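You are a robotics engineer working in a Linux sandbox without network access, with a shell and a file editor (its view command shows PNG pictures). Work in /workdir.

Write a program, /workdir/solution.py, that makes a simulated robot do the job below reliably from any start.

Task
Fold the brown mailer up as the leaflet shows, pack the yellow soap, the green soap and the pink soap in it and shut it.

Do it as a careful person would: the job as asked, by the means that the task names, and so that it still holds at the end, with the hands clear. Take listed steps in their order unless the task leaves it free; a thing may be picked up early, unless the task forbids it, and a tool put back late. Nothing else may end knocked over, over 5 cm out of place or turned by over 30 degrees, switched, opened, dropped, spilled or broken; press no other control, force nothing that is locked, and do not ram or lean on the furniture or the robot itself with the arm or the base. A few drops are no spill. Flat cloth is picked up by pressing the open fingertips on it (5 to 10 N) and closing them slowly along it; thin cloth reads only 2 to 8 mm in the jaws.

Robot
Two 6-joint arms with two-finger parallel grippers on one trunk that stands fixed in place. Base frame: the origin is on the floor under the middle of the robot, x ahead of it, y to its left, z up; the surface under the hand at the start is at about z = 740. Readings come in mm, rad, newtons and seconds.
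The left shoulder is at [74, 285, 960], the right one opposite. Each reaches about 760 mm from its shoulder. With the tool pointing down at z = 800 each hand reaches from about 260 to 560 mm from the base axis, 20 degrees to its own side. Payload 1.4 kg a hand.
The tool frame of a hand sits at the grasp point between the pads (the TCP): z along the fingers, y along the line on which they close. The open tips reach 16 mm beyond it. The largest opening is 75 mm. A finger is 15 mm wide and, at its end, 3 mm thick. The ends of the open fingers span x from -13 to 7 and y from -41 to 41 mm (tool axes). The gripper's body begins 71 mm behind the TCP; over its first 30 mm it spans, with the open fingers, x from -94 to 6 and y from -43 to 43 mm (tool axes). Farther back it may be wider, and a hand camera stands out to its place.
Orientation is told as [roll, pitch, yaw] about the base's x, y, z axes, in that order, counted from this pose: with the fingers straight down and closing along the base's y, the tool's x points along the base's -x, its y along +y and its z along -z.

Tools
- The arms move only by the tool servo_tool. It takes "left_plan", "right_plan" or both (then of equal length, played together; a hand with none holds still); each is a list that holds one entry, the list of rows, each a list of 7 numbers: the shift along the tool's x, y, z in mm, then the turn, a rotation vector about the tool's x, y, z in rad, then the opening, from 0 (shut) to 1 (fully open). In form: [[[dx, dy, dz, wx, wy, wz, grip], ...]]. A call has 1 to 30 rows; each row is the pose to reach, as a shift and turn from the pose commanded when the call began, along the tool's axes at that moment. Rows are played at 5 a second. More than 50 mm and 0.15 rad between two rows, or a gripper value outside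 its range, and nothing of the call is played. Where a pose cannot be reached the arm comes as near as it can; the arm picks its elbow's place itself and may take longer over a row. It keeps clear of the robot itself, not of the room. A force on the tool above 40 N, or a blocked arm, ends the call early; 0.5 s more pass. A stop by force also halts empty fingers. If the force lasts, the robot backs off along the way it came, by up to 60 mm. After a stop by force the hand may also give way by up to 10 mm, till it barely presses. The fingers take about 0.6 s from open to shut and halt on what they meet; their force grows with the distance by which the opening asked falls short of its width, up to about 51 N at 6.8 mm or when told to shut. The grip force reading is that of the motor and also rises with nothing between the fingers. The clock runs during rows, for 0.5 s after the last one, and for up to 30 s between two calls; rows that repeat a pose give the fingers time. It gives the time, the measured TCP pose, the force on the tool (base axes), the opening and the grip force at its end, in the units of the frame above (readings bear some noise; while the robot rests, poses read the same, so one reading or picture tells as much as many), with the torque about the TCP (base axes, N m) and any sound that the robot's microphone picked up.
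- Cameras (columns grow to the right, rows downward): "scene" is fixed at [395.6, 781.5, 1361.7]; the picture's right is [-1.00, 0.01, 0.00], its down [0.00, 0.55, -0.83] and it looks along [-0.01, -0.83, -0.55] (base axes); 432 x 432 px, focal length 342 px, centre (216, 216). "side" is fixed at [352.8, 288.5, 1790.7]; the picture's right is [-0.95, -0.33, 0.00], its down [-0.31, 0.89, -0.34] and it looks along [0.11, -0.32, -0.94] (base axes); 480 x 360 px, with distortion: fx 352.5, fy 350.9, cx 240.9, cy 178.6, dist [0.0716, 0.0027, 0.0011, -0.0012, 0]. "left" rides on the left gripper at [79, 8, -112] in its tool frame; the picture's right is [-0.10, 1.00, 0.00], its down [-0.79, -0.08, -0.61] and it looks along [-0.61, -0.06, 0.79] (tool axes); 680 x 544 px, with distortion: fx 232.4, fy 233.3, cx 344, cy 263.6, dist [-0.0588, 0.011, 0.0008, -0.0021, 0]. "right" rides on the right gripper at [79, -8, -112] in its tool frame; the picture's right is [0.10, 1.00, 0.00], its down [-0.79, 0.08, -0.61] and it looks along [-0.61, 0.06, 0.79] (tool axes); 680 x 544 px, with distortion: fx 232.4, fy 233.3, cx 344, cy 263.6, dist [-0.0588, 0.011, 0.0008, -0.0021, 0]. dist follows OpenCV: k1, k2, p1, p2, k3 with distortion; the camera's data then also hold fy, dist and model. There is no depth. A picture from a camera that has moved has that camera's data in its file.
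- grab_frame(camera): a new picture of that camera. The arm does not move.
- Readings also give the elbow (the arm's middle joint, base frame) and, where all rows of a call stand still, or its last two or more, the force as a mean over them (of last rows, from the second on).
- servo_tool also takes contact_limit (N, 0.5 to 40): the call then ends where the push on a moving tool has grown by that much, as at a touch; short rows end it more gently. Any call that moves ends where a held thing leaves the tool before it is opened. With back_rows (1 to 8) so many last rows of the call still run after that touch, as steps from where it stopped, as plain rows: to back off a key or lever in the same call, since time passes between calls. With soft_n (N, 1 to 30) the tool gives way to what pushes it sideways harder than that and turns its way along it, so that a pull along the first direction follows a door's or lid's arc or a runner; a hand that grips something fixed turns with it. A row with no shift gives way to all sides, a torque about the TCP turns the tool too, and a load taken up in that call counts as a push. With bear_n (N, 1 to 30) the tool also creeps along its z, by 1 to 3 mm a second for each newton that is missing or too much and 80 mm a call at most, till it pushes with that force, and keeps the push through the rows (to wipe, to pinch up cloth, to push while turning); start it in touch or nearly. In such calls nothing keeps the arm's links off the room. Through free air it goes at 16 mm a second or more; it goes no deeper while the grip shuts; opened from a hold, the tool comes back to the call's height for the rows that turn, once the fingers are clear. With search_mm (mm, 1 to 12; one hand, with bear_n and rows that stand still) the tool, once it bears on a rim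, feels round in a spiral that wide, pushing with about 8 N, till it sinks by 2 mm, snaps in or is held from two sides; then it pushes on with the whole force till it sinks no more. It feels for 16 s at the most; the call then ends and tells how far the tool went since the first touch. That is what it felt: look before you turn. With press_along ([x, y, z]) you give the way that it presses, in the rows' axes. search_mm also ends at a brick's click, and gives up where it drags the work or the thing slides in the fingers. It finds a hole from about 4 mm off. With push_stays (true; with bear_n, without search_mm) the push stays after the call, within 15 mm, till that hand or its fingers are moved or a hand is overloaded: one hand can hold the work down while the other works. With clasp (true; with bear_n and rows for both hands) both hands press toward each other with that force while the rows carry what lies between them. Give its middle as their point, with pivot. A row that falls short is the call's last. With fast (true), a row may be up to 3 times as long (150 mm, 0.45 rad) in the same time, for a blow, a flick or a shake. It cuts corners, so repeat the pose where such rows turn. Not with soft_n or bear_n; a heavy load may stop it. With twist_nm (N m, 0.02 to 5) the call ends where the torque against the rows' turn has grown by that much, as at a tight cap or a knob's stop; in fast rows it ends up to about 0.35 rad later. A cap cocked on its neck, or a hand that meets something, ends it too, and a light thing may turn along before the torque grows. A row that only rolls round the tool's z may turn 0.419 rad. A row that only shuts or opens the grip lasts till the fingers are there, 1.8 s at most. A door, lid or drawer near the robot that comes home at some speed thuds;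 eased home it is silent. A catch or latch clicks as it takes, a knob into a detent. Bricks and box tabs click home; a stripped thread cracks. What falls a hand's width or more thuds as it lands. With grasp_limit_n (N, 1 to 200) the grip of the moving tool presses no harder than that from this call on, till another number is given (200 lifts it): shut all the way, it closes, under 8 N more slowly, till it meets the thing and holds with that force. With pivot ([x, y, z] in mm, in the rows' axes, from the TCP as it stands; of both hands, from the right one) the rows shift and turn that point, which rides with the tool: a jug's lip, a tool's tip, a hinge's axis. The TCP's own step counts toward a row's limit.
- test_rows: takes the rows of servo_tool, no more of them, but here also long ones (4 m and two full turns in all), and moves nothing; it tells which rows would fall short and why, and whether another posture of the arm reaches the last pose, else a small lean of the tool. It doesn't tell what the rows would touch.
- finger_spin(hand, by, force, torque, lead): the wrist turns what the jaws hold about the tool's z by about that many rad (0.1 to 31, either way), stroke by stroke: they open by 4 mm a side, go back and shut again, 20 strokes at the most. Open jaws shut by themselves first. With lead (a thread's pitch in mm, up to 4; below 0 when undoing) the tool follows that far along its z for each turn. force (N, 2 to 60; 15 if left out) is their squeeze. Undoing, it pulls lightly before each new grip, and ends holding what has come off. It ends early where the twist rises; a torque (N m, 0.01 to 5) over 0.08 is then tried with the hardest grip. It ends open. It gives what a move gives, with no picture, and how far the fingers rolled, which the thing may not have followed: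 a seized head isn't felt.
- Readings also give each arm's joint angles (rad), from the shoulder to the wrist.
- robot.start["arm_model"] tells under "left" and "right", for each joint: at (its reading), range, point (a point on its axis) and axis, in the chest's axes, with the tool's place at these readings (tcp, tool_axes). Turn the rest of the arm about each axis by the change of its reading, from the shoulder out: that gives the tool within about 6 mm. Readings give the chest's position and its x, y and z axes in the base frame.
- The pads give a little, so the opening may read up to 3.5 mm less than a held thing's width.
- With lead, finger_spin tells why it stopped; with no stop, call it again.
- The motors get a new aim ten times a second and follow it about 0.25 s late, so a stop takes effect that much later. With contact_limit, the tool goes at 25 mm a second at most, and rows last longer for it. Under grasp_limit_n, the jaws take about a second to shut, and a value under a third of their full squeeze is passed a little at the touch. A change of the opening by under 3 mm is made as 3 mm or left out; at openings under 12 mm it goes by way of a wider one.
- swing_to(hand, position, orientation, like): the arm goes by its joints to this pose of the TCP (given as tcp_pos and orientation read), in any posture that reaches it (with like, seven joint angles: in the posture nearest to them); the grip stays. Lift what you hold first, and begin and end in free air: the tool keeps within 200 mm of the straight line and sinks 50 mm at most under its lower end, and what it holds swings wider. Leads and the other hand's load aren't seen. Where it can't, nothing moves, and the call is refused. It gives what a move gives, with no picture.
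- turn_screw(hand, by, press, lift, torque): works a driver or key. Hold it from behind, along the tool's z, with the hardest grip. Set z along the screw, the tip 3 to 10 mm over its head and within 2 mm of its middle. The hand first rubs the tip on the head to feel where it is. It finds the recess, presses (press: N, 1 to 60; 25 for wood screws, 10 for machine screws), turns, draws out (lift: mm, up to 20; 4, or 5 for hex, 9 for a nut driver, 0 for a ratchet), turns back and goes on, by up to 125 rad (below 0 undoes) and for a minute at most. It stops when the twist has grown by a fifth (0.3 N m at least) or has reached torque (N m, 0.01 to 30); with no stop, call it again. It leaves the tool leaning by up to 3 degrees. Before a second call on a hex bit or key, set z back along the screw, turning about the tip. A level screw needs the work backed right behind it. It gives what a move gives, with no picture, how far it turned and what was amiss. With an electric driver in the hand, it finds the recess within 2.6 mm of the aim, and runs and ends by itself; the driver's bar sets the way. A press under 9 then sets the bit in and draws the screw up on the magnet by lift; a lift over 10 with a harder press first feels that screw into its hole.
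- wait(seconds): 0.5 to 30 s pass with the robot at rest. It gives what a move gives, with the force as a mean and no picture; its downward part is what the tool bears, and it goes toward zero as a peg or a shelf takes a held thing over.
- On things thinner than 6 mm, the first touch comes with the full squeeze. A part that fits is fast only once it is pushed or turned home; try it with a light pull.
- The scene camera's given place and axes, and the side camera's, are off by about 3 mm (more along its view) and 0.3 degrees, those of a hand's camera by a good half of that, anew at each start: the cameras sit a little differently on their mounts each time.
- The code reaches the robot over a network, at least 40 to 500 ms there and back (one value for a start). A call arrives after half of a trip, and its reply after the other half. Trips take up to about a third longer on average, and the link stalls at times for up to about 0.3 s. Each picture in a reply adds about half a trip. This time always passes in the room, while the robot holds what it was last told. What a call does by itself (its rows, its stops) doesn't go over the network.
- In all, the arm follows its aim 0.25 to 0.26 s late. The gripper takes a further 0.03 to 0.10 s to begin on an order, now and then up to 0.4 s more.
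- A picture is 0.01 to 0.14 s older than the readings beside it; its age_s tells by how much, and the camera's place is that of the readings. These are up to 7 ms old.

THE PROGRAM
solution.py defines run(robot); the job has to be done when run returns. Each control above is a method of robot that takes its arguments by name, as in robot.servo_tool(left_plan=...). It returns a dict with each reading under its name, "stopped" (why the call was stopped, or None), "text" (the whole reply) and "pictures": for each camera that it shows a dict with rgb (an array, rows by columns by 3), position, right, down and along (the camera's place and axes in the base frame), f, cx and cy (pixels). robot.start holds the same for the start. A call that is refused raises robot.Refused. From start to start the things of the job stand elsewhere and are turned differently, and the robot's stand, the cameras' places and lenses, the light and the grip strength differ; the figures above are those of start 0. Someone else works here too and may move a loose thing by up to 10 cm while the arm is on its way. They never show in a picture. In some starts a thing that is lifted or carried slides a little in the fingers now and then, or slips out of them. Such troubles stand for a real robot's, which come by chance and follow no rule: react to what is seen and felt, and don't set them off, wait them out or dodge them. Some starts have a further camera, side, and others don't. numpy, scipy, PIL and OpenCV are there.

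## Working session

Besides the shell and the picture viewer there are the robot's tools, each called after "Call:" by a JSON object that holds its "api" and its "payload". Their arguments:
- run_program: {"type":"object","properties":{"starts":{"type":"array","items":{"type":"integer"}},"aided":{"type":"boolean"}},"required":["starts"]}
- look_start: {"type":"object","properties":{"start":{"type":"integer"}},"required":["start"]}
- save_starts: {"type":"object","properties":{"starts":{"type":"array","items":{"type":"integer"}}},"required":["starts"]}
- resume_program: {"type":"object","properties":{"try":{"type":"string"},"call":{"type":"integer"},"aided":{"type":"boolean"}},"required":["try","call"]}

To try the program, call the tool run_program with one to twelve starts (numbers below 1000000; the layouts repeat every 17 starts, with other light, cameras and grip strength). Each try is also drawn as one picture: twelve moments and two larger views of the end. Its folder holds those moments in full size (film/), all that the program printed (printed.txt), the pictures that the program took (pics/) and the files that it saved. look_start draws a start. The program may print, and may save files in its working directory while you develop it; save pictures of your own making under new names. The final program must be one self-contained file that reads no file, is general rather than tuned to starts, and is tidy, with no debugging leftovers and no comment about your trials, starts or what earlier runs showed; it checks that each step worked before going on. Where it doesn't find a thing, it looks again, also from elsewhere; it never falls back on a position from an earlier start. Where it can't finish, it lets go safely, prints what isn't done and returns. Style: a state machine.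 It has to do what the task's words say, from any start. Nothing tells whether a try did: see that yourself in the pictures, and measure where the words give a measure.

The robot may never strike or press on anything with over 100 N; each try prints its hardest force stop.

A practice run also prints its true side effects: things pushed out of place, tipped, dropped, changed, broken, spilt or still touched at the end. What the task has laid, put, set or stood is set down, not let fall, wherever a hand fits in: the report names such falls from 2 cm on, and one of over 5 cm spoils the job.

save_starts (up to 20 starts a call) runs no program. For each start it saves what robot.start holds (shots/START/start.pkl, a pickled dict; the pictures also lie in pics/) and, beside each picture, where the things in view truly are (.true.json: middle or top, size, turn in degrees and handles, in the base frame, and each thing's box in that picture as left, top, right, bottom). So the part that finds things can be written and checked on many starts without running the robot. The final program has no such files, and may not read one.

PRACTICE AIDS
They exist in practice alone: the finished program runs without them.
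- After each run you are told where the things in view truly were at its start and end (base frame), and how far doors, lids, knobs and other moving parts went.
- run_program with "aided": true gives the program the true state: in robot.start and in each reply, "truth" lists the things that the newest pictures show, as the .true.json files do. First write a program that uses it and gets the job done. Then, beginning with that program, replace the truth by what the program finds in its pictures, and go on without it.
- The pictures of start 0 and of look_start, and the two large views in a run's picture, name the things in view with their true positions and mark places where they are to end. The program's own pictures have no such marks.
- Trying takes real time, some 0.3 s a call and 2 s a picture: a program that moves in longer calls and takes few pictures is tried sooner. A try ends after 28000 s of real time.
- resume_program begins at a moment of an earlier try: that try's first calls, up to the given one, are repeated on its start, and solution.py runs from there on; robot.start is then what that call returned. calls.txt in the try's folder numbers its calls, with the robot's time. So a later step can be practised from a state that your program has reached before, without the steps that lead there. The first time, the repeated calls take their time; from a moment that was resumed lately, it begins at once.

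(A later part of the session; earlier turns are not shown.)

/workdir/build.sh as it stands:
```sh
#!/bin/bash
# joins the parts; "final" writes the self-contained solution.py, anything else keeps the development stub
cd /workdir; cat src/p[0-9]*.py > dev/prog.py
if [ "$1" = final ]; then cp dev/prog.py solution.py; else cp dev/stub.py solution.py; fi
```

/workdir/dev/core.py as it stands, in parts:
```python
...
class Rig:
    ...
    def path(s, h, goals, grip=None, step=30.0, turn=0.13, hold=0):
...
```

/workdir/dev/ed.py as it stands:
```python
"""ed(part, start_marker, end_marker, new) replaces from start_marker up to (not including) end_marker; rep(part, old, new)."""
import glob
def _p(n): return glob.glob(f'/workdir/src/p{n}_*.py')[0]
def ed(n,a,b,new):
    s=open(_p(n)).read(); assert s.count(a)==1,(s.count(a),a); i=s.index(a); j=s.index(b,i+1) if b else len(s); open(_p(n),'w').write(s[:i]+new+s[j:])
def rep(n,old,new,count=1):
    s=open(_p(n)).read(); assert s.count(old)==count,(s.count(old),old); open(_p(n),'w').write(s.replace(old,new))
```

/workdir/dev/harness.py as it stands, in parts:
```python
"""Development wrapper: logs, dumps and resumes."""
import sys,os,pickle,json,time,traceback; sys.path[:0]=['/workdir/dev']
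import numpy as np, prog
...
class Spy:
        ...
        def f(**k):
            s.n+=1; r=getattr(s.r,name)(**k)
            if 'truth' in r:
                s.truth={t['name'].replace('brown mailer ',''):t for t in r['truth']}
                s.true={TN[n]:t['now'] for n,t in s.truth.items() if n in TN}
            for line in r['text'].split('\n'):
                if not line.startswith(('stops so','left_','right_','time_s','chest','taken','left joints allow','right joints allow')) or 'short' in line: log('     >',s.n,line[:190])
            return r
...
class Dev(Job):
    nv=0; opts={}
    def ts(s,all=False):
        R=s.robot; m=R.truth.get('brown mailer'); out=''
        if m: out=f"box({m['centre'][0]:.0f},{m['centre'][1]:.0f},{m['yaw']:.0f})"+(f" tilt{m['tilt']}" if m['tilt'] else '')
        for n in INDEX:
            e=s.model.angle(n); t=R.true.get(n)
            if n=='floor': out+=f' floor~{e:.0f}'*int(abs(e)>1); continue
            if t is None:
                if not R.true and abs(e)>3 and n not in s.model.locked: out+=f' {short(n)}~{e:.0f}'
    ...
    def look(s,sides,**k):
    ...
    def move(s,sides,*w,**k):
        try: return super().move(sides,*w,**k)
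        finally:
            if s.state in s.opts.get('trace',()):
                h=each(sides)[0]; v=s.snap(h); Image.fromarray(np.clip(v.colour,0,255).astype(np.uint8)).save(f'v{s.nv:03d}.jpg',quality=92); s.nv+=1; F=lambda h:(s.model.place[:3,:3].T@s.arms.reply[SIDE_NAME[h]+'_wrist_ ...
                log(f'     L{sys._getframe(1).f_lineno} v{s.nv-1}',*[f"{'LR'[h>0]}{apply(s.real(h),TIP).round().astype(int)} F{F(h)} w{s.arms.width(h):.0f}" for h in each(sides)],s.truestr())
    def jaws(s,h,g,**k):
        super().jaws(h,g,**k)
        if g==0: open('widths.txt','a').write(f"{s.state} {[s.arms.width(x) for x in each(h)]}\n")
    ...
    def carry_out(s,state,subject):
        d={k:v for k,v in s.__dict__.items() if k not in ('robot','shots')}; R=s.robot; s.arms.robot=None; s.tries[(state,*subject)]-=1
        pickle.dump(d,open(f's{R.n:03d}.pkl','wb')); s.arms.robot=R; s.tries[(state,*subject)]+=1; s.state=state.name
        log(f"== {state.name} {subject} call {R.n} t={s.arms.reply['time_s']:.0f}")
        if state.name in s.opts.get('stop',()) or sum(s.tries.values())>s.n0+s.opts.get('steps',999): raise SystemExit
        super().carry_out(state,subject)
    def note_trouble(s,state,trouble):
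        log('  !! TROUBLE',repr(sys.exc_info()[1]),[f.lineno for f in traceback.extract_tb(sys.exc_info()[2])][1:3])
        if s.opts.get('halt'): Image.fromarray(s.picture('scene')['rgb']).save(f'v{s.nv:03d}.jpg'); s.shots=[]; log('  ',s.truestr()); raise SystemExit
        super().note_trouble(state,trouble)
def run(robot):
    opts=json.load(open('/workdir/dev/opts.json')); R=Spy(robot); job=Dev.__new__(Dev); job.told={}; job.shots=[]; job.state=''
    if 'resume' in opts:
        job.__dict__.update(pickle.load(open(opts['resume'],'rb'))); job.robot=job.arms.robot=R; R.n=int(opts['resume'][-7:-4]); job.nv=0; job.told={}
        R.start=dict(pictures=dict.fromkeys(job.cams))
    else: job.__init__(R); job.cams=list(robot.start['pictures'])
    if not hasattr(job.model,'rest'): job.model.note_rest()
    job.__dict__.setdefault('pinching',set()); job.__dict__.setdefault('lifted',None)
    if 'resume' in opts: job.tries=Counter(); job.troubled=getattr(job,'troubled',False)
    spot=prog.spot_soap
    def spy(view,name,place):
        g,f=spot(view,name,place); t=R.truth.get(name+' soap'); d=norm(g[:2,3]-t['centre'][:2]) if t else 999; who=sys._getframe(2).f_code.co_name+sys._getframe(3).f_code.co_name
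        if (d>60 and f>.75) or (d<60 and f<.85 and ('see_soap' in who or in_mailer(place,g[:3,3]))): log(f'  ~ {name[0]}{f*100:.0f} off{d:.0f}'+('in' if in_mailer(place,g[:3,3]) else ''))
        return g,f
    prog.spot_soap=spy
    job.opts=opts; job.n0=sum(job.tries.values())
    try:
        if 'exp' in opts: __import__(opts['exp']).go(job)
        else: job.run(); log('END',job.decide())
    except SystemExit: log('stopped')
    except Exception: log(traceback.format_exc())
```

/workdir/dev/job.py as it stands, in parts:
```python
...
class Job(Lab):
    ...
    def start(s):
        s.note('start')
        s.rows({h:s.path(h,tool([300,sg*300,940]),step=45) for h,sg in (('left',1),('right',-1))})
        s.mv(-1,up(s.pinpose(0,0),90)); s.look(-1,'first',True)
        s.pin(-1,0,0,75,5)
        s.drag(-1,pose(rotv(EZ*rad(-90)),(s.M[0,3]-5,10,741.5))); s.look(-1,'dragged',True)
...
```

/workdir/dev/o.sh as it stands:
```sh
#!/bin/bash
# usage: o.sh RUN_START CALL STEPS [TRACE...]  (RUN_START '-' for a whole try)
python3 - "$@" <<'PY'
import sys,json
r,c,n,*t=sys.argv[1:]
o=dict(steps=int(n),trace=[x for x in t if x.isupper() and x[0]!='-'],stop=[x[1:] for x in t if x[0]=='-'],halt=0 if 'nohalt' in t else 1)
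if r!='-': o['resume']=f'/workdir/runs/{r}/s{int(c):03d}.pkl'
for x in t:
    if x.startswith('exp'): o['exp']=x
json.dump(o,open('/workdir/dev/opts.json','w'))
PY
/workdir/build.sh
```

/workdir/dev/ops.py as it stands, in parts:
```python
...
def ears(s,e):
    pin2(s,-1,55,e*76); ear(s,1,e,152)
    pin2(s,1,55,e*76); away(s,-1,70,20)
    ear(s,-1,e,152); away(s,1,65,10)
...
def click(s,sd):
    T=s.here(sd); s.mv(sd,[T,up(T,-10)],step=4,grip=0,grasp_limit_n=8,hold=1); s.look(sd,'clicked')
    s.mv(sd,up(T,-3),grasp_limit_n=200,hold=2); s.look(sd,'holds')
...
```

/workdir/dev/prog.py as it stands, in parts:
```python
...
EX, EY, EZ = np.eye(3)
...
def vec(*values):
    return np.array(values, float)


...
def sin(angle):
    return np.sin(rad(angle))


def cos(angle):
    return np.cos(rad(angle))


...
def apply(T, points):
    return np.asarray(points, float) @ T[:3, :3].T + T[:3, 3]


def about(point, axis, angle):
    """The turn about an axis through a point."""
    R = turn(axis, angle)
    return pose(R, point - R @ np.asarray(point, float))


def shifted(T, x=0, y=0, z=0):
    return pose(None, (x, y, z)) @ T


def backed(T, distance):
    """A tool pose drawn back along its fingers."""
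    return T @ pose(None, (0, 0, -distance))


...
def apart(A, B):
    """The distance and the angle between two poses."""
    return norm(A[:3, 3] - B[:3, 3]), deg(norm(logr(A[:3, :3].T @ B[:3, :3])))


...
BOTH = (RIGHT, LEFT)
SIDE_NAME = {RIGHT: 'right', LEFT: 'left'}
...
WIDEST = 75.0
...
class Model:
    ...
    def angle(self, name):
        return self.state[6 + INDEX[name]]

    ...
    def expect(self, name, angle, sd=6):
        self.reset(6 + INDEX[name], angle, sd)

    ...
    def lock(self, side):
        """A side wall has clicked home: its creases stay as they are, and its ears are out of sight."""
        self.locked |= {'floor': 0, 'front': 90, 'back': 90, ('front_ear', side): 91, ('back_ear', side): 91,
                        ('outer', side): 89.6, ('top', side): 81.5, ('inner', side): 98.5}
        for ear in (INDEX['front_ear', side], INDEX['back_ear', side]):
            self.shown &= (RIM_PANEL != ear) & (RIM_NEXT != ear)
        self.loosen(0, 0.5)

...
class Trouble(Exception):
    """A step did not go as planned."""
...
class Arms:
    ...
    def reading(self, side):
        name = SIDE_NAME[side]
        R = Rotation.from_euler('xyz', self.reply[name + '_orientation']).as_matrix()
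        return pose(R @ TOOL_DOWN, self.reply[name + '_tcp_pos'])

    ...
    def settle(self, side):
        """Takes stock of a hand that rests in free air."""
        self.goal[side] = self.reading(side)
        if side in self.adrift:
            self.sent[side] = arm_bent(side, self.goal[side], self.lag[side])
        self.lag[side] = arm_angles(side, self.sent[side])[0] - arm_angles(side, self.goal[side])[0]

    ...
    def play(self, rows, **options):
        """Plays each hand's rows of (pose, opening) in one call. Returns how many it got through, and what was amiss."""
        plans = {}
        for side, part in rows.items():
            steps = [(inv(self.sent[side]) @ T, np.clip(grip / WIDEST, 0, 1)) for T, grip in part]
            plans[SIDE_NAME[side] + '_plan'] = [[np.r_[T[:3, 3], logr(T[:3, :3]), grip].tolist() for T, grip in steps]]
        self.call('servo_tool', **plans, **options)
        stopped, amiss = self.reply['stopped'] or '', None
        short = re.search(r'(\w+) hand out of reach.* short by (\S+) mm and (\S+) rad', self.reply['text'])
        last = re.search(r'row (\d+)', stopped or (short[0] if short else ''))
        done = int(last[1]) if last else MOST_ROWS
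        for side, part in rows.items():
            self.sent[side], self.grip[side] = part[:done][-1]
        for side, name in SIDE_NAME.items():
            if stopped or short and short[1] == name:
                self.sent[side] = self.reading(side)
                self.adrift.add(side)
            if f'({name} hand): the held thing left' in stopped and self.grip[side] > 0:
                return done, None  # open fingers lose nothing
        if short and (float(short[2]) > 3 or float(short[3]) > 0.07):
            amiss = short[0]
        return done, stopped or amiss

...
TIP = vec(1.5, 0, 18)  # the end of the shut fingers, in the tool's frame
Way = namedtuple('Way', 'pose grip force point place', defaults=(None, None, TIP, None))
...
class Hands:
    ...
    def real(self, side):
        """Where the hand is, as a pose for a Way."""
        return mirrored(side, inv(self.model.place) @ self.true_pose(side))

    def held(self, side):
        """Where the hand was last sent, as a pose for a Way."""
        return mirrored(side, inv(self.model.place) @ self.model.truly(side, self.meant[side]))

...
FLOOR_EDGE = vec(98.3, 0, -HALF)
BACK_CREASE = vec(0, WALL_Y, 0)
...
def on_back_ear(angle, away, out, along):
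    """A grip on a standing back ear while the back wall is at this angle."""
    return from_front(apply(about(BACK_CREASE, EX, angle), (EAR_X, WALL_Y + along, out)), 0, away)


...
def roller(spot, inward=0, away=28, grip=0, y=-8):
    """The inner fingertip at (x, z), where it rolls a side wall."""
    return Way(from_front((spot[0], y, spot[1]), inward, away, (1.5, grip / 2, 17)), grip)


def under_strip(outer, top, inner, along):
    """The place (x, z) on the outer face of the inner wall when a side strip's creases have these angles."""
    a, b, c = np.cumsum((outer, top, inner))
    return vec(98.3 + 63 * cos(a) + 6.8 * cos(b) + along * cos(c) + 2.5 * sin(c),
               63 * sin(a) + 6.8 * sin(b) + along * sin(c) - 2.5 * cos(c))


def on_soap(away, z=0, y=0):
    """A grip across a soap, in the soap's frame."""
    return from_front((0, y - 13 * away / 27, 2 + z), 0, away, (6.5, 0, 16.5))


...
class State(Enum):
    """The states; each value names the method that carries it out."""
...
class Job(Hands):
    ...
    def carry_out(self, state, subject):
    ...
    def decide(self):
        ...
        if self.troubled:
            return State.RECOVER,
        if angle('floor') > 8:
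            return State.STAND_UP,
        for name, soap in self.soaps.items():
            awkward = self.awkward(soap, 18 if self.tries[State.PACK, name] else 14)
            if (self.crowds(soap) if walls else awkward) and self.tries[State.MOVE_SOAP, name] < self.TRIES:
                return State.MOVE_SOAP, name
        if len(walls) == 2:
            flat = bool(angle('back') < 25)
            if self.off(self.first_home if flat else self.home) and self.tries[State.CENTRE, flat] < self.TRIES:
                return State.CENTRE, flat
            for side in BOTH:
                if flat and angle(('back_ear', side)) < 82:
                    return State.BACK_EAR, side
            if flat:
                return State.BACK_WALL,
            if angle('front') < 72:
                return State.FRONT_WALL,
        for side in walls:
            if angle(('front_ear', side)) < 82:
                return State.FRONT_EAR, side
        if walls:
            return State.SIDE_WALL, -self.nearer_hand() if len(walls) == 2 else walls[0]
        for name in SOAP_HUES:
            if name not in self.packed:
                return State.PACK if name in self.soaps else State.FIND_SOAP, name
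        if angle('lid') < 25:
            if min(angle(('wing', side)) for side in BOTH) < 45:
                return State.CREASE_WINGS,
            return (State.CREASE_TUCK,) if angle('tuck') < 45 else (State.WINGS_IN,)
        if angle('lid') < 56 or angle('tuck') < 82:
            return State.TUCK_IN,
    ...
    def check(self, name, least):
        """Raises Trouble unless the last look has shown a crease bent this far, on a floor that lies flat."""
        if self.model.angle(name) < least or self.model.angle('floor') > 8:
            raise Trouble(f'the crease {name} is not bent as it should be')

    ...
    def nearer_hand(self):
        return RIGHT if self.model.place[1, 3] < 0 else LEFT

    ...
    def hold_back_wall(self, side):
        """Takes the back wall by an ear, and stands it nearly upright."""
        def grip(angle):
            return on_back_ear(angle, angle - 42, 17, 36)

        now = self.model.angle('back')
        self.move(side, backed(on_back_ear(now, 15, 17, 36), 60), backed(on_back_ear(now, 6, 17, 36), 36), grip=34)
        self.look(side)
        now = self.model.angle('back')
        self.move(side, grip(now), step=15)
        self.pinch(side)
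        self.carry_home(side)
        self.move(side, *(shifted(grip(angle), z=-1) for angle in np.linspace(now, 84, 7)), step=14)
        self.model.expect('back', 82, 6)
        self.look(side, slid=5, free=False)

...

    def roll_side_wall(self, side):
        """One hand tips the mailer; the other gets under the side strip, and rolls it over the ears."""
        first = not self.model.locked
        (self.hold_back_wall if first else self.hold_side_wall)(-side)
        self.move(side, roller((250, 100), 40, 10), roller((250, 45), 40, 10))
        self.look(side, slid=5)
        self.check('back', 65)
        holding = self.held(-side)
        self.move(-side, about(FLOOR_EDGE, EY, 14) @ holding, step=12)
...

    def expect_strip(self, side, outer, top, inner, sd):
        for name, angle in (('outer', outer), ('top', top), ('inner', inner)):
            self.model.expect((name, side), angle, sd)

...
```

```bash
cd /workdir && for r in 1029 1021 1026; do echo "#### $r"; awk '/== SIDE_WALL/{p=1} /== (PACK|MOVE_SOAP)/{p=0} p' runs/120_start$r/log.txt | sed 's/; the commanded pose.*//' | cut -c1-190; done
```

```text
#### 1029
== SIDE_WALL [1] call 188 t=395
  hold_back_wall  v48 L[94 60 74] lag1 jump2 ag78 st2 box(390,20,-91)
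  hold_back_wall  v49 L[96 38 40] lag5 jump2 ag65 st3 box(389,20,-90) back=84
  roll_side_wall  v50 R[250  -3  45] lag2 jump6 ag70 st3 box(390,20,-90)
  roll_side_wall  v51 R[169 -13  83] lag2 jump6 ag71 st3 box(395,19,-91) oR=64 tR=6 iR=6
  roll_side_wall  v52 R[83 -8 59] lag2 jump1 ag74 st2 box(395,20,-91) oR=90 tR=71 iR=11
     > 214 stopped in row 2 (right hand): the held thing left the tool
     > 216 heard: click
  survey  v53 R[160 -22 172] lag1 jump4 v54 L[158 -25 178] lag8 jump5 ag72/76 st6 box(393,21,-92) tuck=-0~4 feL=93 beL=91
== SIDE_WALL [-1] call 223 t=460
  hold_side_wall  v55 R[ 93 -24  72] lag3 jump2 ag73 st3 box(393,21,-92)
  roll_side_wall  v56 L[243   8  50] lag14 jump3 ag75 st4 box(394,20,-92)
  roll_side_wall  v57 L[162  -2  86] lag12 jump10 ag72 st8 box(395,23,-92) tilt2 oL=69 tL=6 iL=5
  roll_side_wall  v58 L[80  6 77] lag18 jump6 ag69 st5 box(395,18,-93) oL=90 tL=51 iL=13
     > 241 stopped in row 4 (left hand): the force on the tool changed by as much as was asked
     > 242 stopped in row 4 (left hand): the force on the tool passed its limit at 52 N (the readings are from after the stop)
     > 245 stopped in row 3 (left hand): the force on the tool passed its limit at 48 N (the readings are from after the stop)
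  !! TROUBLE Trouble('the tabs did not click') [1749]
== RECOVER [] call 255 t=523
  survey  v59 R[218  76 172] lag1 jump110 v60 L[ 92  -5 170] lag2 jump72 ag60/75 st16 box(352,86,-105) tuck=-0~5 feL=89~95 beL=89~100 oL=52 tL=58 iL=34
== SIDE_WALL [-1] call 267 t=537
  hold_side_wall  v61 R[ 98 -25  73] lag2 jump4 ag67 st12 box(352,86,-105)
  roll_side_wall  v62 L[254  -7  46] lag2 jump4 ag68 st4 box(386,21,-91)
  roll_side_wall  v63 L[160  -7  81] lag1 jump8 ag75 st20 box(384,28,-90) tilt1 tL=58~65 iL=34~27
     > 283 stopped in row 9 (left hand): the force on the tool changed by as much as was asked
  !! TROUBLE Trouble("stopped in row 9 (left hand): the force on the tool changed by as much as was asked
== RECOVER [] call 283 t=596
  survey  v64 R[153 -26 171] lag1 jump5 v65 L[167 -29 171] lag2 jump7 ag70/72 st4 box(386,17,-91) feL=89 oL=46 tL=58~54 iL=34
== SIDE_WALL [-1] call 295 t=611
  hold_side_wall  v66 R[ 91 -25  75] lag3 jump2 ag70 st3 box(386,17,-91)
  roll_side_wall  v67 L[251  -8  46] lag2 jump3 ag69 st3 box(385,16,-90) iL=34~38
  roll_side_wall  v68 L[162  -4  84] lag1 jump6 ag66 st2 box(381,21,-90) tilt1 tL=58~54
     > 310 stopped in row 9 (left hand): the force on the tool changed by as much as was asked
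  !! TROUBLE Trouble("stopped in row 9 (left hand): the force on the tool changed by as much as was asked
== RECOVER [] call 310 t=647
  survey  v69 R[149 -31 171] lag2 jump10 v70 L[171 -28 171] lag2 jump11 ag71/73 st5 box(386,8,-90) feL=89 oL=41 tL=58 iL=34
== SIDE_WALL [-1] call 322 t=661
  hold_side_wall  v71 R[ 92 -23  73] lag2 jump3 ag69 st3 box(386,8,-90)
  roll_side_wall  v72 L[251  -7  46] lag2 jump3 ag67 st3 box(385,22,-91)
  roll_side_wall  v73 L[161  -4  85] lag1 jump6 ag68 st14 box(383,27,-90) tilt1
  !! TROUBLE Trouble("the crease ('outer', -1) is not bent as it should be") [1732, 1479]
== RECOVER [] call 337 t=692
  survey  v74 R[162 -24 170] lag1 jump3 v75 L[159 -22 172] lag2 jump4 ag70/74 st2 box(383,27,-90) feL=89 beL=84 oL=41 tL=58 iL=34
END (<State.SIDE_WALL: 'roll_side_wall'>, -1)
#### 1021
== SIDE_WALL [1] call 197 t=323
  hold_back_wall  v52 L[95 61 73] lag1 jump2 ag73 st2 box(397,19,-91) front=87
  hold_back_wall  v53 L[95 38 40] lag4 jump2 ag59 st1 box(387,20,-90) back=84
  roll_side_wall  v54 R[252  -2  45] lag1 jump6 ag73 st3 box(387,20,-90)
  roll_side_wall  v55 R[169  -1  79] lag2 jump11 ag73 st6 box(385,18,-93) tilt1 oR=64 tR=6 iR=5
  roll_side_wall  v56 R[87 -2 61] lag2 jump6 ag76 st5 box(382,21,-95) oR=90 tR=69 iR=11
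     > 224 stopped in row 2 (right hand): the held thing left the tool
     > 227 heard: click
  survey  v57 R[162 -14 172] lag1 jump2 v58 L[156 -34 178] lag7 jump2 ag74/72 st6 box(382,22,-95) tuck=0~5 feL=93 beL=92
== SIDE_WALL [-1] call 236 t=381
  hold_side_wall  v59 R[ 94 -26  72] lag4 jump2 ag72 st4 box(382,22,-95)
  roll_side_wall  v60 L[247   6  53] lag12 jump4 ag67 st5 box(384,18,-90)
  roll_side_wall  v61 L[165  -2  90] lag10 jump6 ag66 st3 box(384,19,-90) tilt1 oL=68 tL=6 iL=5
  roll_side_wall  v62 L[82  2 73] lag13 jump4 ag66 st3 box(384,15,-90) oL=90 tL=56 iL=13
     > 265 stopped in row 2 (left hand): the held thing left the tool
  !! TROUBLE Trouble('the tabs did not click') [1749]
== RECOVER [] call 269 t=433
  survey  v63 R[164 -24 172] lag1 jump3 v64 L[158 -18 172] lag0 jump9 ag73/63 st8 box(380,15,-89) feL=90~83 beL=90~50 oL=90 tL=73~81 iL=106
== SIDE_WALL [-1] call 281 t=443
  hold_side_wall  v65 R[ 95 -25  71] lag3 jump3 ag73 st11 box(380,15,-89) tL=73~83
  roll_side_wall  v66 L[251  -8  45] lag1 jump3 ag61 st4 box(381,17,-89) tL=74~80
  roll_side_wall  v67 L[163  -8  85] lag0 jump3 ag55 st9 box(379,21,-89) tilt1 feL=90~81 oL=90~81 tL=75~81
  roll_side_wall  v68 L[82 -6 56] lag2 jump2 ag51 st4 box(379,20,-89) tilt1 feL=90~82 beL=90~54 iL=104~20
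     > 302 heard: click
  survey  v69 R[160 -26 172] lag1 jump2 v70 L[164 -24 172] lag2 jump3 ag75/68 st4 box(380,16,-90)
#### 1026
== SIDE_WALL [1] call 217 t=363
  hold_back_wall  v67 L[96 59 74] lag3 jump2 ag74 st3 box(387,16,-91) front=88
  hold_back_wall  v68 L[96 38 39] lag3 jump2 ag55 st3 box(385,15,-91) back=82
  roll_side_wall  v69 R[249  -2  46] lag1 jump6 ag70 st4 box(385,15,-91)
  roll_side_wall  v70 R[169 -18  83] lag2 jump11 ag65 st4 box(391,15,-90) oR=64 tR=7 iR=6
  roll_side_wall  v71 R[84 -6 59] lag2 jump2 ag73 st3 box(390,16,-90) oR=90 tR=71 iR=11
     > 243 stopped in row 2 (right hand): the held thing left the tool
     > 248 heard: click
  survey  v72 R[157 -23 171] lag1 jump4 v73 L[166 -21 177] lag7 jump5 ag76/66 st7 box(389,14,-91) tuck=-0~5 feL=93 beL=88
== SIDE_WALL [-1] call 255 t=417
  hold_side_wall  v74 R[ 95 -29  73] lag5 jump2 ag69 st5 box(389,14,-91)
  roll_side_wall  v75 L[244   3  46] lag11 jump1 ag61 st1 box(390,16,-91)
  roll_side_wall  v76 L[168  -3  91] lag10 jump7 ag54 st3 box(392,15,-91) tilt1 oL=66 tL=6 iL=5
  roll_side_wall  v77 L[76  1 72] lag13 jump3 ag53 st1 box(392,15,-91) oL=90 tL=58 iL=12
  !! TROUBLE Trouble('the tabs did not click') [1749]
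== RECOVER [] call 287 t=467
  survey  v78 R[162 -21 172] lag1 jump1 v79 L[160 -20 180] lag8 jump5 ag72/61 st6 box(390,13,-91) feL=90~83 oL=90 tL=76~81 iL=103
== SIDE_WALL [-1] call 297 t=476
  hold_side_wall  v80 R[ 94 -27  72] lag3 jump3 ag72 st5 box(390,13,-91) tL=76~82
  roll_side_wall  v81 L[249  -2  47] lag10 jump7 ag51 st3 box(385,16,-91) tL=76~80
  roll_side_wall  v82 L[154   5  95] lag11 jump8 ag53 st18 box(382,21,-90) feL=90~81
  roll_side_wall  v83 L[76  1 72] lag14 jump1 ag39 st2 box(382,21,-90) feL=90~82 beL=90~55 tL=76~61
     > 319 heard: click
  survey  v84 R[158 -24 172] lag1 jump4 v85 L[164 -25 178] lag6 jump6 ag73/64 st5 box(384,15,-91)
```

```bash
cd /workdir && cat > /tmp/e6.py <<'E'
import sys; sys.path.insert(0,'/workdir/dev')
from ed import *
rep(4,"""            if f'({name} hand): the held thing left' in stopped and self.grip[side] > 0:
                return done, None  # open fingers lose nothing
""","""        if any(f'({SIDE_NAME[side]} hand): the held thing left' in stopped and self.grip[side] > 0 for side in BOTH):
            return done, None  # open fingers lose nothing
""")
rep(4,"""        self.goal[side] = self.reading(side)
        if side in self.adrift:""","""        if apart(self.goal[side], self.reading(side))[0] > 8:
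            self.adrift.add(side)
        self.goal[side] = self.reading(side)
        if side in self.adrift:""")
rep(6,"""        self.move(side, backed(on_back_ear(now, 15, 17, 36), 60), backed(on_back_ear(now, 6, 17, 36), 36), grip=34)
""","""        self.move(side, *(backed(on_back_ear(now, max(lean, now - 42), 17, 36), clear)
                          for lean, clear in ((15, 60), (6, 36))), grip=34)
""")
ed(6,"    def roll_side_wall(self, side):","    def expect_strip","""    def curled(self, side):
        return self.model.angle(('top', side)) + self.model.angle(('inner', side)) > 70

    def roll_side_wall(self, side):
        \"\"\"One hand holds the mailer; the other stands the outer wall up, and rolls the inner one over the ears.\"\"\"
        first = not self.model.locked
        (self.hold_back_wall if first else self.hold_side_wall)(-side)
        (self.raise_curled_strip if self.curled(side) else self.raise_flat_strip)(side)
        self.look(side, slid=4, tipped=1)
        self.check(('outer', side), 70)
        if first:
            upright = about(BACK_CREASE, EX, np.clip(91 - self.model.angle('back'), 0, 14)) @ self.held(-side)
            self.move(-side, Way(upright, force=-8 * EZ), step=8)
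            self.model.expect('back', 90, 3)
        self.move(side, roller((56, 53), 16, grip=52), roller((58, 40), 8, grip=46), roller((62, 26), 3, grip=40),
                  roller((70, 19), grip=32), roller((80, 17), grip=22), roller((87, 18), grip=14),
                  step=14, contact_limit=20, may_stop=True)
        self.expect_strip(side, 90, 72, 100, 8)
        if apply(self.real(side), TIP)[2] < 35:
            self.click_home(side)
        self.jaws(BOTH, 34, grasp_limit_n=200)
        self.move(BOTH, lambda hand: [backed(self.real(hand), 75)], step=25)
        if ('outer', side) not in self.model.locked:
            raise Trouble('the tabs did not click')

    def raise_flat_strip(self, side):
        \"\"\"The holding hand tips the mailer, so that this one gets under the side strip.\"\"\"
        self.move(side, roller((250, 100), 40, 10), roller((250, 45), 40, 10))
        self.look(side, slid=5)
        self.check('back', 65)
        holding = self.held(-side)
        self.move(-side, about(FLOOR_EDGE, EY, 14) @ holding, step=12)
        self.move(side, roller((245, 22), 40, 10), roller((205, 18), 40, 10), step=20)
        self.move(-side, Way(holding, force=-8 * EZ), step=12)
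        lifting = (20, 40, 15, 0), (32, 35, 22, 0), (45, 30, 28, 30), (60, 25, 28, 60)
        self.move(side, *(roller(under_strip(a, a / 5, a / 5, 40), *rest) for a, *rest in lifting), step=14)
        self.expect_strip(side, 66, 7, 6, 7)
        self.look(side, slid=5, tipped=1)
        self.check(('outer', side), 45)
        self.move(side, roller(under_strip(73, 14, 16, 42), 25, grip=66), roller(under_strip(82, 18, 30, 42), 25, grip=66),
                  roller(under_strip(88, 22, 45, 40), 27, grip=64), OVER_WALL, step=14, contact_limit=16)
        self.expect_strip(side, 90, 60, 14, 8)

    def raise_curled_strip(self, side):
        \"\"\"A strip that was rolled before has to be pushed by its outer wall, or it would land on the ears.\"\"\"
        first = min(self.model.angle(('outer', side)), 80)
        self.move(-side, Way(self.held(-side), force=-8 * EZ), step=12)
        self.move(side, behind_wall(first, 35, 70), behind_wall(first, 35, 25), grip=WIDEST)
        self.look(side, slid=5)
        self.move(side, behind_wall(first, 20), *map(behind_wall, np.linspace(first, 84, 5)), OVER_WALL,
                  step=14, contact_limit=16)
        self.model.expect(('outer', side), 86, 7)

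    def click_home(self, side):
        \"\"\"Pinches a rolled wall and strokes it downward, harder each time, till its tabs click.\"\"\"
        for squeeze in (8, 9, 12, 14):
            if 'heard: click' not in self.arms.heard:
                self.move(side, roller((90, 22), grip=14), grip=14, hold=1, grasp_limit_n=200, may_stop=True)
                self.move(side, self.held(side), grip=0, hold=3, grasp_limit_n=squeeze)
                self.move(side, shifted(self.held(side), z=-13), step=4, hold=1, may_stop=True)
        if 'heard: click' in self.arms.heard:
            self.model.lock(side)

""")
rep(5,"""def on_soap(""","""OVER_WALL = roller(under_strip(90, 25, 62, 40), 27, grip=60)


def behind_wall(angle, out=0, up=0):
    \"\"\"The outer fingertip behind an outer wall at this angle, and the inner one above the curled strip.\"\"\"
    lean = np.interp(angle, (70, 85), (45, 35))
    outer = vec(98.3 + 50 * cos(angle) + 3 * sin(angle) + out, 50 * sin(angle) - 3 * cos(angle) + up)
    return roller(outer + WIDEST * vec(-cos(lean), sin(lean)), lean, 20, WIDEST)


def on_soap(""")
rep(6,"""            if angle(('front_ear', side)) < 82:
""","""            if angle(('front_ear', side)) < 82 and angle(('outer', side)) < 25:
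""")
rep(6,"""        if len(walls) == 2:
            flat""","""        if max(angle(('outer', side)) for side in BOTH) < 25:
            flat""")
rep(6,"""            return State.SIDE_WALL, -self.nearer_hand() if len(walls) == 2 else walls[0]
""","""            return State.SIDE_WALL, max(walls, key=lambda side: angle(('outer', side)) - 10 * (side == self.nearer_hand()))
""")
E
python3 /tmp/e6.py; python3 - <<'E'
p='/workdir/dev/harness.py'; s=open(p).read()
s=s.replace("""        try: return super().move(sides,*w,**k)
        finally:
""","""        try:
            super().move(sides,*w,**k)
            key=f'{s.state}:{sys._getframe(1).f_code.co_name}'; s.mv[key]+=1
            if f'{key}:{s.mv[key]}' in s.opts.get('fail',()): raise Trouble('INJECTED '+key)
        finally:
""")
s=s.replace("nv=0; opts={}","nv=0; opts={}; mv=Counter()")
s=s.replace("    job.opts=opts;","    if 'fails' in opts: opts['fail']=opts['fails'].get(os.getcwd().split('start')[-1],opts['fails'].get(str(round(robot.start['right_tcp_pos'][0])),()))\n    Dev.mv=Counter(); job.opts=opts;")
open(p,'w').write(s)
p='/workdir/dev/o.sh'; s=open(p).read()
s=s.replace("trace=[x for x in t if x.isupper() and x[0]!='-']","fail=[x for x in t if ':' in x],trace=[x for x in t if x.isupper() and x[0]!='-' and ':' not in x]")
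open(p,'w').write(s)
E
grep -c "force on the tool changed" runs/11[689]*/log.txt runs/120*/log.txt | awk -F: '{s+=$2} END{print s}'; for f in runs/11[689]*/log.txt runs/120*/log.txt; do awk '/^== /{st=$2} /force on the tool changed/{if(st=="SIDE_WALL")print FILENAME, $0}' $f; done | cut -c1-90; dev/o.sh 120_start1029 188 5 nohalt SIDE_WALL:roll_side_wall:2 -PACK -MOVE_SOAP; cat dev/opts.json
```

```text
137
runs/116_start8/log.txt      > 216 stopped in row 8 (right hand): the force on the tool ch
runs/118_start1006/log.txt      > 244 stopped in row 8 (right hand): the force on the tool
runs/119_start1014/log.txt      > 211 stopped in row 8 (right hand): the force on the tool
runs/119_start1019/log.txt      > 259 stopped in row 8 (right hand): the force on the tool
runs/120_start1029/log.txt      > 241 stopped in row 4 (left hand): the force on the tool 
runs/120_start1029/log.txt      > 283 stopped in row 9 (left hand): the force on the tool 
runs/120_start1029/log.txt   !! TROUBLE Trouble("stopped in row 9 (left hand): the force o
runs/120_start1029/log.txt      > 310 stopped in row 9 (left hand): the force on the tool 
runs/120_start1029/log.txt   !! TROUBLE Trouble("stopped in row 9 (left hand): the force o
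{"steps": 5, "fail": ["SIDE_WALL:roll_side_wall:2"], "trace": [], "stop": ["PACK", "MOVE_SOAP"], "halt": 0, "resume": "/workdir/runs/120_start1029/s188.pkl"}
```

```bash
cd /workdir && dev/o.sh 120_start1029 267 3 nohalt SIDE_WALL -PACK -MOVE_SOAP
```

```text
(no output)
```

Call:
{"api": "resume_program", "payload": {"try": "120_start1029", "call": 267, "aided": true}}

```text
start 1029: the program ran to its end; ended at 597 s after 43 calls; force stops 2, the hardest at 52 N; side effects: none; picture: runs/121_start1029/film.png
truly, at the start (base frame, mm): brown mailer middle [350.0, 106.0, 741.0], turned -87.0 degrees; yellow soap middle [371.0, 388.0, 748.0], turned -77.0 degrees; brown mailer inside top [354.0, 106.0, 743.0], turned -87.0 degrees; green soap middle [365.0, -268.0, 748.0], turned -56.0 degrees; pink soap middle [486.0, -237.0, 748.0], turned -101.0 degrees; brown mailer right inner wall middle [361.0, -92.0, 741.0], turned to -0.0 degrees (shut 90.0, open 0.0); brown mailer right wall top middle [359.0, -59.0, 741.0], turned to -0.0 degrees (shut 90.0, open 0.0); brown mailer right outer wall middle [357.0, -24.0, 741.0], turned to -0.0 degrees (shut 90.0, open 0.0); brown mailer right front ear middle [275.0, -16.0, 741.0], turned to -0.0 degrees (shut 90.0, open 0.0); brown mailer front wall middle [268.0, 101.0, 741.0], turned to 0.0 degrees (shut 90.0, open 0.0); brown mailer left front ear middle [262.0, 219.0, 741.0], turned to -0.0 degrees (shut 90.0, open 0.0); brown mailer left outer wall middle [343.0, 236.0, 741.0], turned to -0.0 degrees (shut 90.0, open 0.0); brown mailer back wall middle [433.0, 111.0, 741.0], turned to -0.0 degrees (shut 90.0, open 0.0); brown mailer left wall top middle [341.0, 271.0, 741.0], turned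 to -0.0 degrees (shut 90.0, open 0.0); brown mailer right back ear middle [438.0, -7.0, 741.0], turned to 0.0 degrees (shut 90.0, open 0.0); brown mailer left back ear middle [425.0, 228.0, 741.0], turned to 0.0 degrees (shut 90.0, open 0.0)
truly, at the end (base frame, mm): brown mailer middle [384.0, 20.0, 741.0], turned -90.0 degrees; yellow soap middle [371.0, 388.0, 748.0], turned -77.0 degrees; brown mailer inside top [388.0, 20.0, 743.0], turned -90.0 degrees; green soap middle [365.0, -268.0, 748.0], turned -56.0 degrees; pink soap middle [490.0, -270.0, 748.0], turned -90.0 degrees; brown mailer left lid wing middle [439.0, 130.0, 854.0], turned to -0.0 degrees (shut 90.0, open 0.0); brown mailer right lid wing middle [439.0, -90.0, 854.0], turned to -1.3 degrees (shut 90.0, open 0.0); brown mailer left wall top middle [384.0, 115.0, 805.0], turned to 82.5 degrees (shut 90.0, open 0.0); brown mailer right wall top middle [384.0, -75.0, 805.0], turned to 79.0 degrees (shut 90.0, open 0.0); brown mailer left outer wall middle [384.0, 119.0, 773.0], turned to 89.6 degrees (shut 90.0, open 0.0); brown mailer left front ear middle [355.0, 115.0, 772.0], turned to 89.4 degrees (shut 90.0, open 0.0); brown mailer left inner wall middle [384.0, 111.0, 775.0], turned to 96.8 degrees (shut 90.0, open 0.0); brown mailer right outer wall middle [384.0, -78.0, 773.0], turned to 89.6 degrees (shut 90.0, open 0.0); brown mailer right front ear middle [355.0, -75.0, 772.0], turned to 89.5 degrees (shut 90.0, open 0.0); brown mailer right inner wall middle [384.0, -71.0, 775.0], turned to 100.2 degrees (shut 90.0, open 0.0); brown mailer left back ear middle [414.0, 115.0, 772.0], turned to 89.4 degrees (shut 90.0, open 0.0)
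truly, parts that move: brown mailer right inner wall turns from 90 (shut) to 0 (open) degrees: -0 at the start, -0 to 110.3 on the way, 100.2 at the end; brown mailer right wall top turns from 90 (shut) to 0 (open) degrees: -0 at the start, -0 to 81.4 on the way, 79 at the end; brown mailer right outer wall turns from 90 (shut) to 0 (open) degrees: -0 at the start, -0 to 90.4 on the way, 89.6 at the end; brown mailer right front ear turns from 90 (shut) to 0 (open) degrees: -0 at the start, -39.2 to 156.4 on the way, 89.5 at the end; brown mailer front wall turns from 90 (shut) to 0 (open) degrees: 0 at the start, 0 to 149.7 on the way, 89 at the end; brown mailer left front ear turns from 90 (shut) to 0 (open) degrees: -0 at the start, -39.2 to 159.7 on the way, 89.4 at the end; brown mailer left outer wall turns from 90 (shut) to 0 (open) degrees: -0 at the start, -0 to 90.5 on the way, 89.6 at the end; brown mailer back wall turns from 90 (shut) to 0 (open) degrees: -0 at the start, -0 to 92.7 on the way, 88.8 at the end
```

```bash
cd /workdir && python3 - <<'E'
p='/workdir/dev/harness.py'; s=open(p).read()
s=s.replace("""            if f'{key}:{s.mv[key]}' in s.opts.get('fail',()): raise Trouble('INJECTED '+key)
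""","""            if f'{key}:{s.mv[key]}' in s.opts.get('fail',()): raise Trouble('INJECTED '+key)
            s.fuse-=1
            if s.fuse==0 and not key.endswith('survey'): raise Trouble('INJECTED')
""")
s=s.replace("nv=0; opts={};","nv=0; fuse=-1; opts={};")
s=s.replace("""        super().carry_out(state,subject)
""","""        n=dict(BACK_EAR=12,BACK_WALL=9,FRONT_WALL=13,FRONT_EAR=9,SIDE_WALL=17,PACK=8,CREASE_WINGS=7,CREASE_TUCK=5,WINGS_IN=9,TUCK_IN=14,PRESS_HOME=3,CENTRE=5,MOVE_SOAP=9).get(state.name)
        s.fuse=np.random.default_rng().integers(2,int(1.5*n)) if n and s.opts.get('chaos') and s.tries[(state,*subject)]==1 and (s.opts['chaos']==1 or state.name in s.opts['chaos']) else -1
        super().carry_out(state,subject)
""")
s=s.replace("[f.lineno for f in traceback.extract_tb(sys.exc_info()[2])][1:3])","[f'{f.name}:{f.lineno}' for f in traceback.extract_tb(sys.exc_info()[2]) if f.filename.endswith('prog.py')][1:3])")
open(p,'w').write(s)
p='/workdir/dev/o.sh'; s=open(p).read()
s=s.replace("for x in t:\n","for x in t:\n    if x.startswith('chaos'): o['chaos']=x[6:].upper().split(',') if x[6:] else 1\n")
open(p,'w').write(s)
E
cat dev/sum.sh; dev/o.sh - 0 70 nohalt chaos; cat dev/opts.json
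```

```text
#!/bin/bash
# usage: sum.sh RUN [full]  - short story of each start
for d in /workdir/runs/$1_start*; do echo "--- $(basename $d)"
if [ -n "$2" ]; then cat $d/log.txt; else
python3 - $d <<'PY'
import sys,re
L=open(sys.argv[1]+'/log.txt').read().split('\n'); out=''
for l in L:
    if l.startswith('=='):
        m=re.match(r'== (\w+) \[(.*)\] call (\d+)',l); out+=f" {''.join(w[0]+w[1].lower() for w in m[1].split('_'))}{m[2].strip(chr(39))[:2].replace('1','R').replace('-R','L')}@{m[3]}"
    elif l.startswith('  ~'): out+=' '+l.strip()
    elif l.startswith('     >'):
        if not any(k in l for k in ('was asked','force on the tool changed','held thing left','heard: click')): out+=' |'+l[7:110]+'|'
    elif re.match(r'  \w+ +v\d+',l):
        ag=min(map(int,re.search(r' ag([-\d/]+)',l)[1].split('/'))); bad=[w for w in l.split() if re.search(r'=-?\d+~',w) and abs(int(w.split('=')[1].split('~')[0])-int(w.split('~')[1]))>8]
        tilt=re.search(r'tilt(\d+)',l)
        if ag<42 or bad or (tilt and int(tilt[1])>3): out+=f" [{re.search(r'v[0-9]+',l)[0]} ag{ag} {' '.join(bad)} {tilt[0] if tilt else ''}]"
    elif not l.startswith('  ') or l.startswith(('  !!','   box','  File','    ')) and not l.startswith('     L'): out+=' '+l.strip().replace('TROUBLE Trouble','').replace('; the commanded pose is now the measured one','')[:230]
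print(out.strip())
PY
fi; done
{"steps": 70, "fail": [], "trace": [], "stop": [], "halt": 0, "chaos": 1}
```

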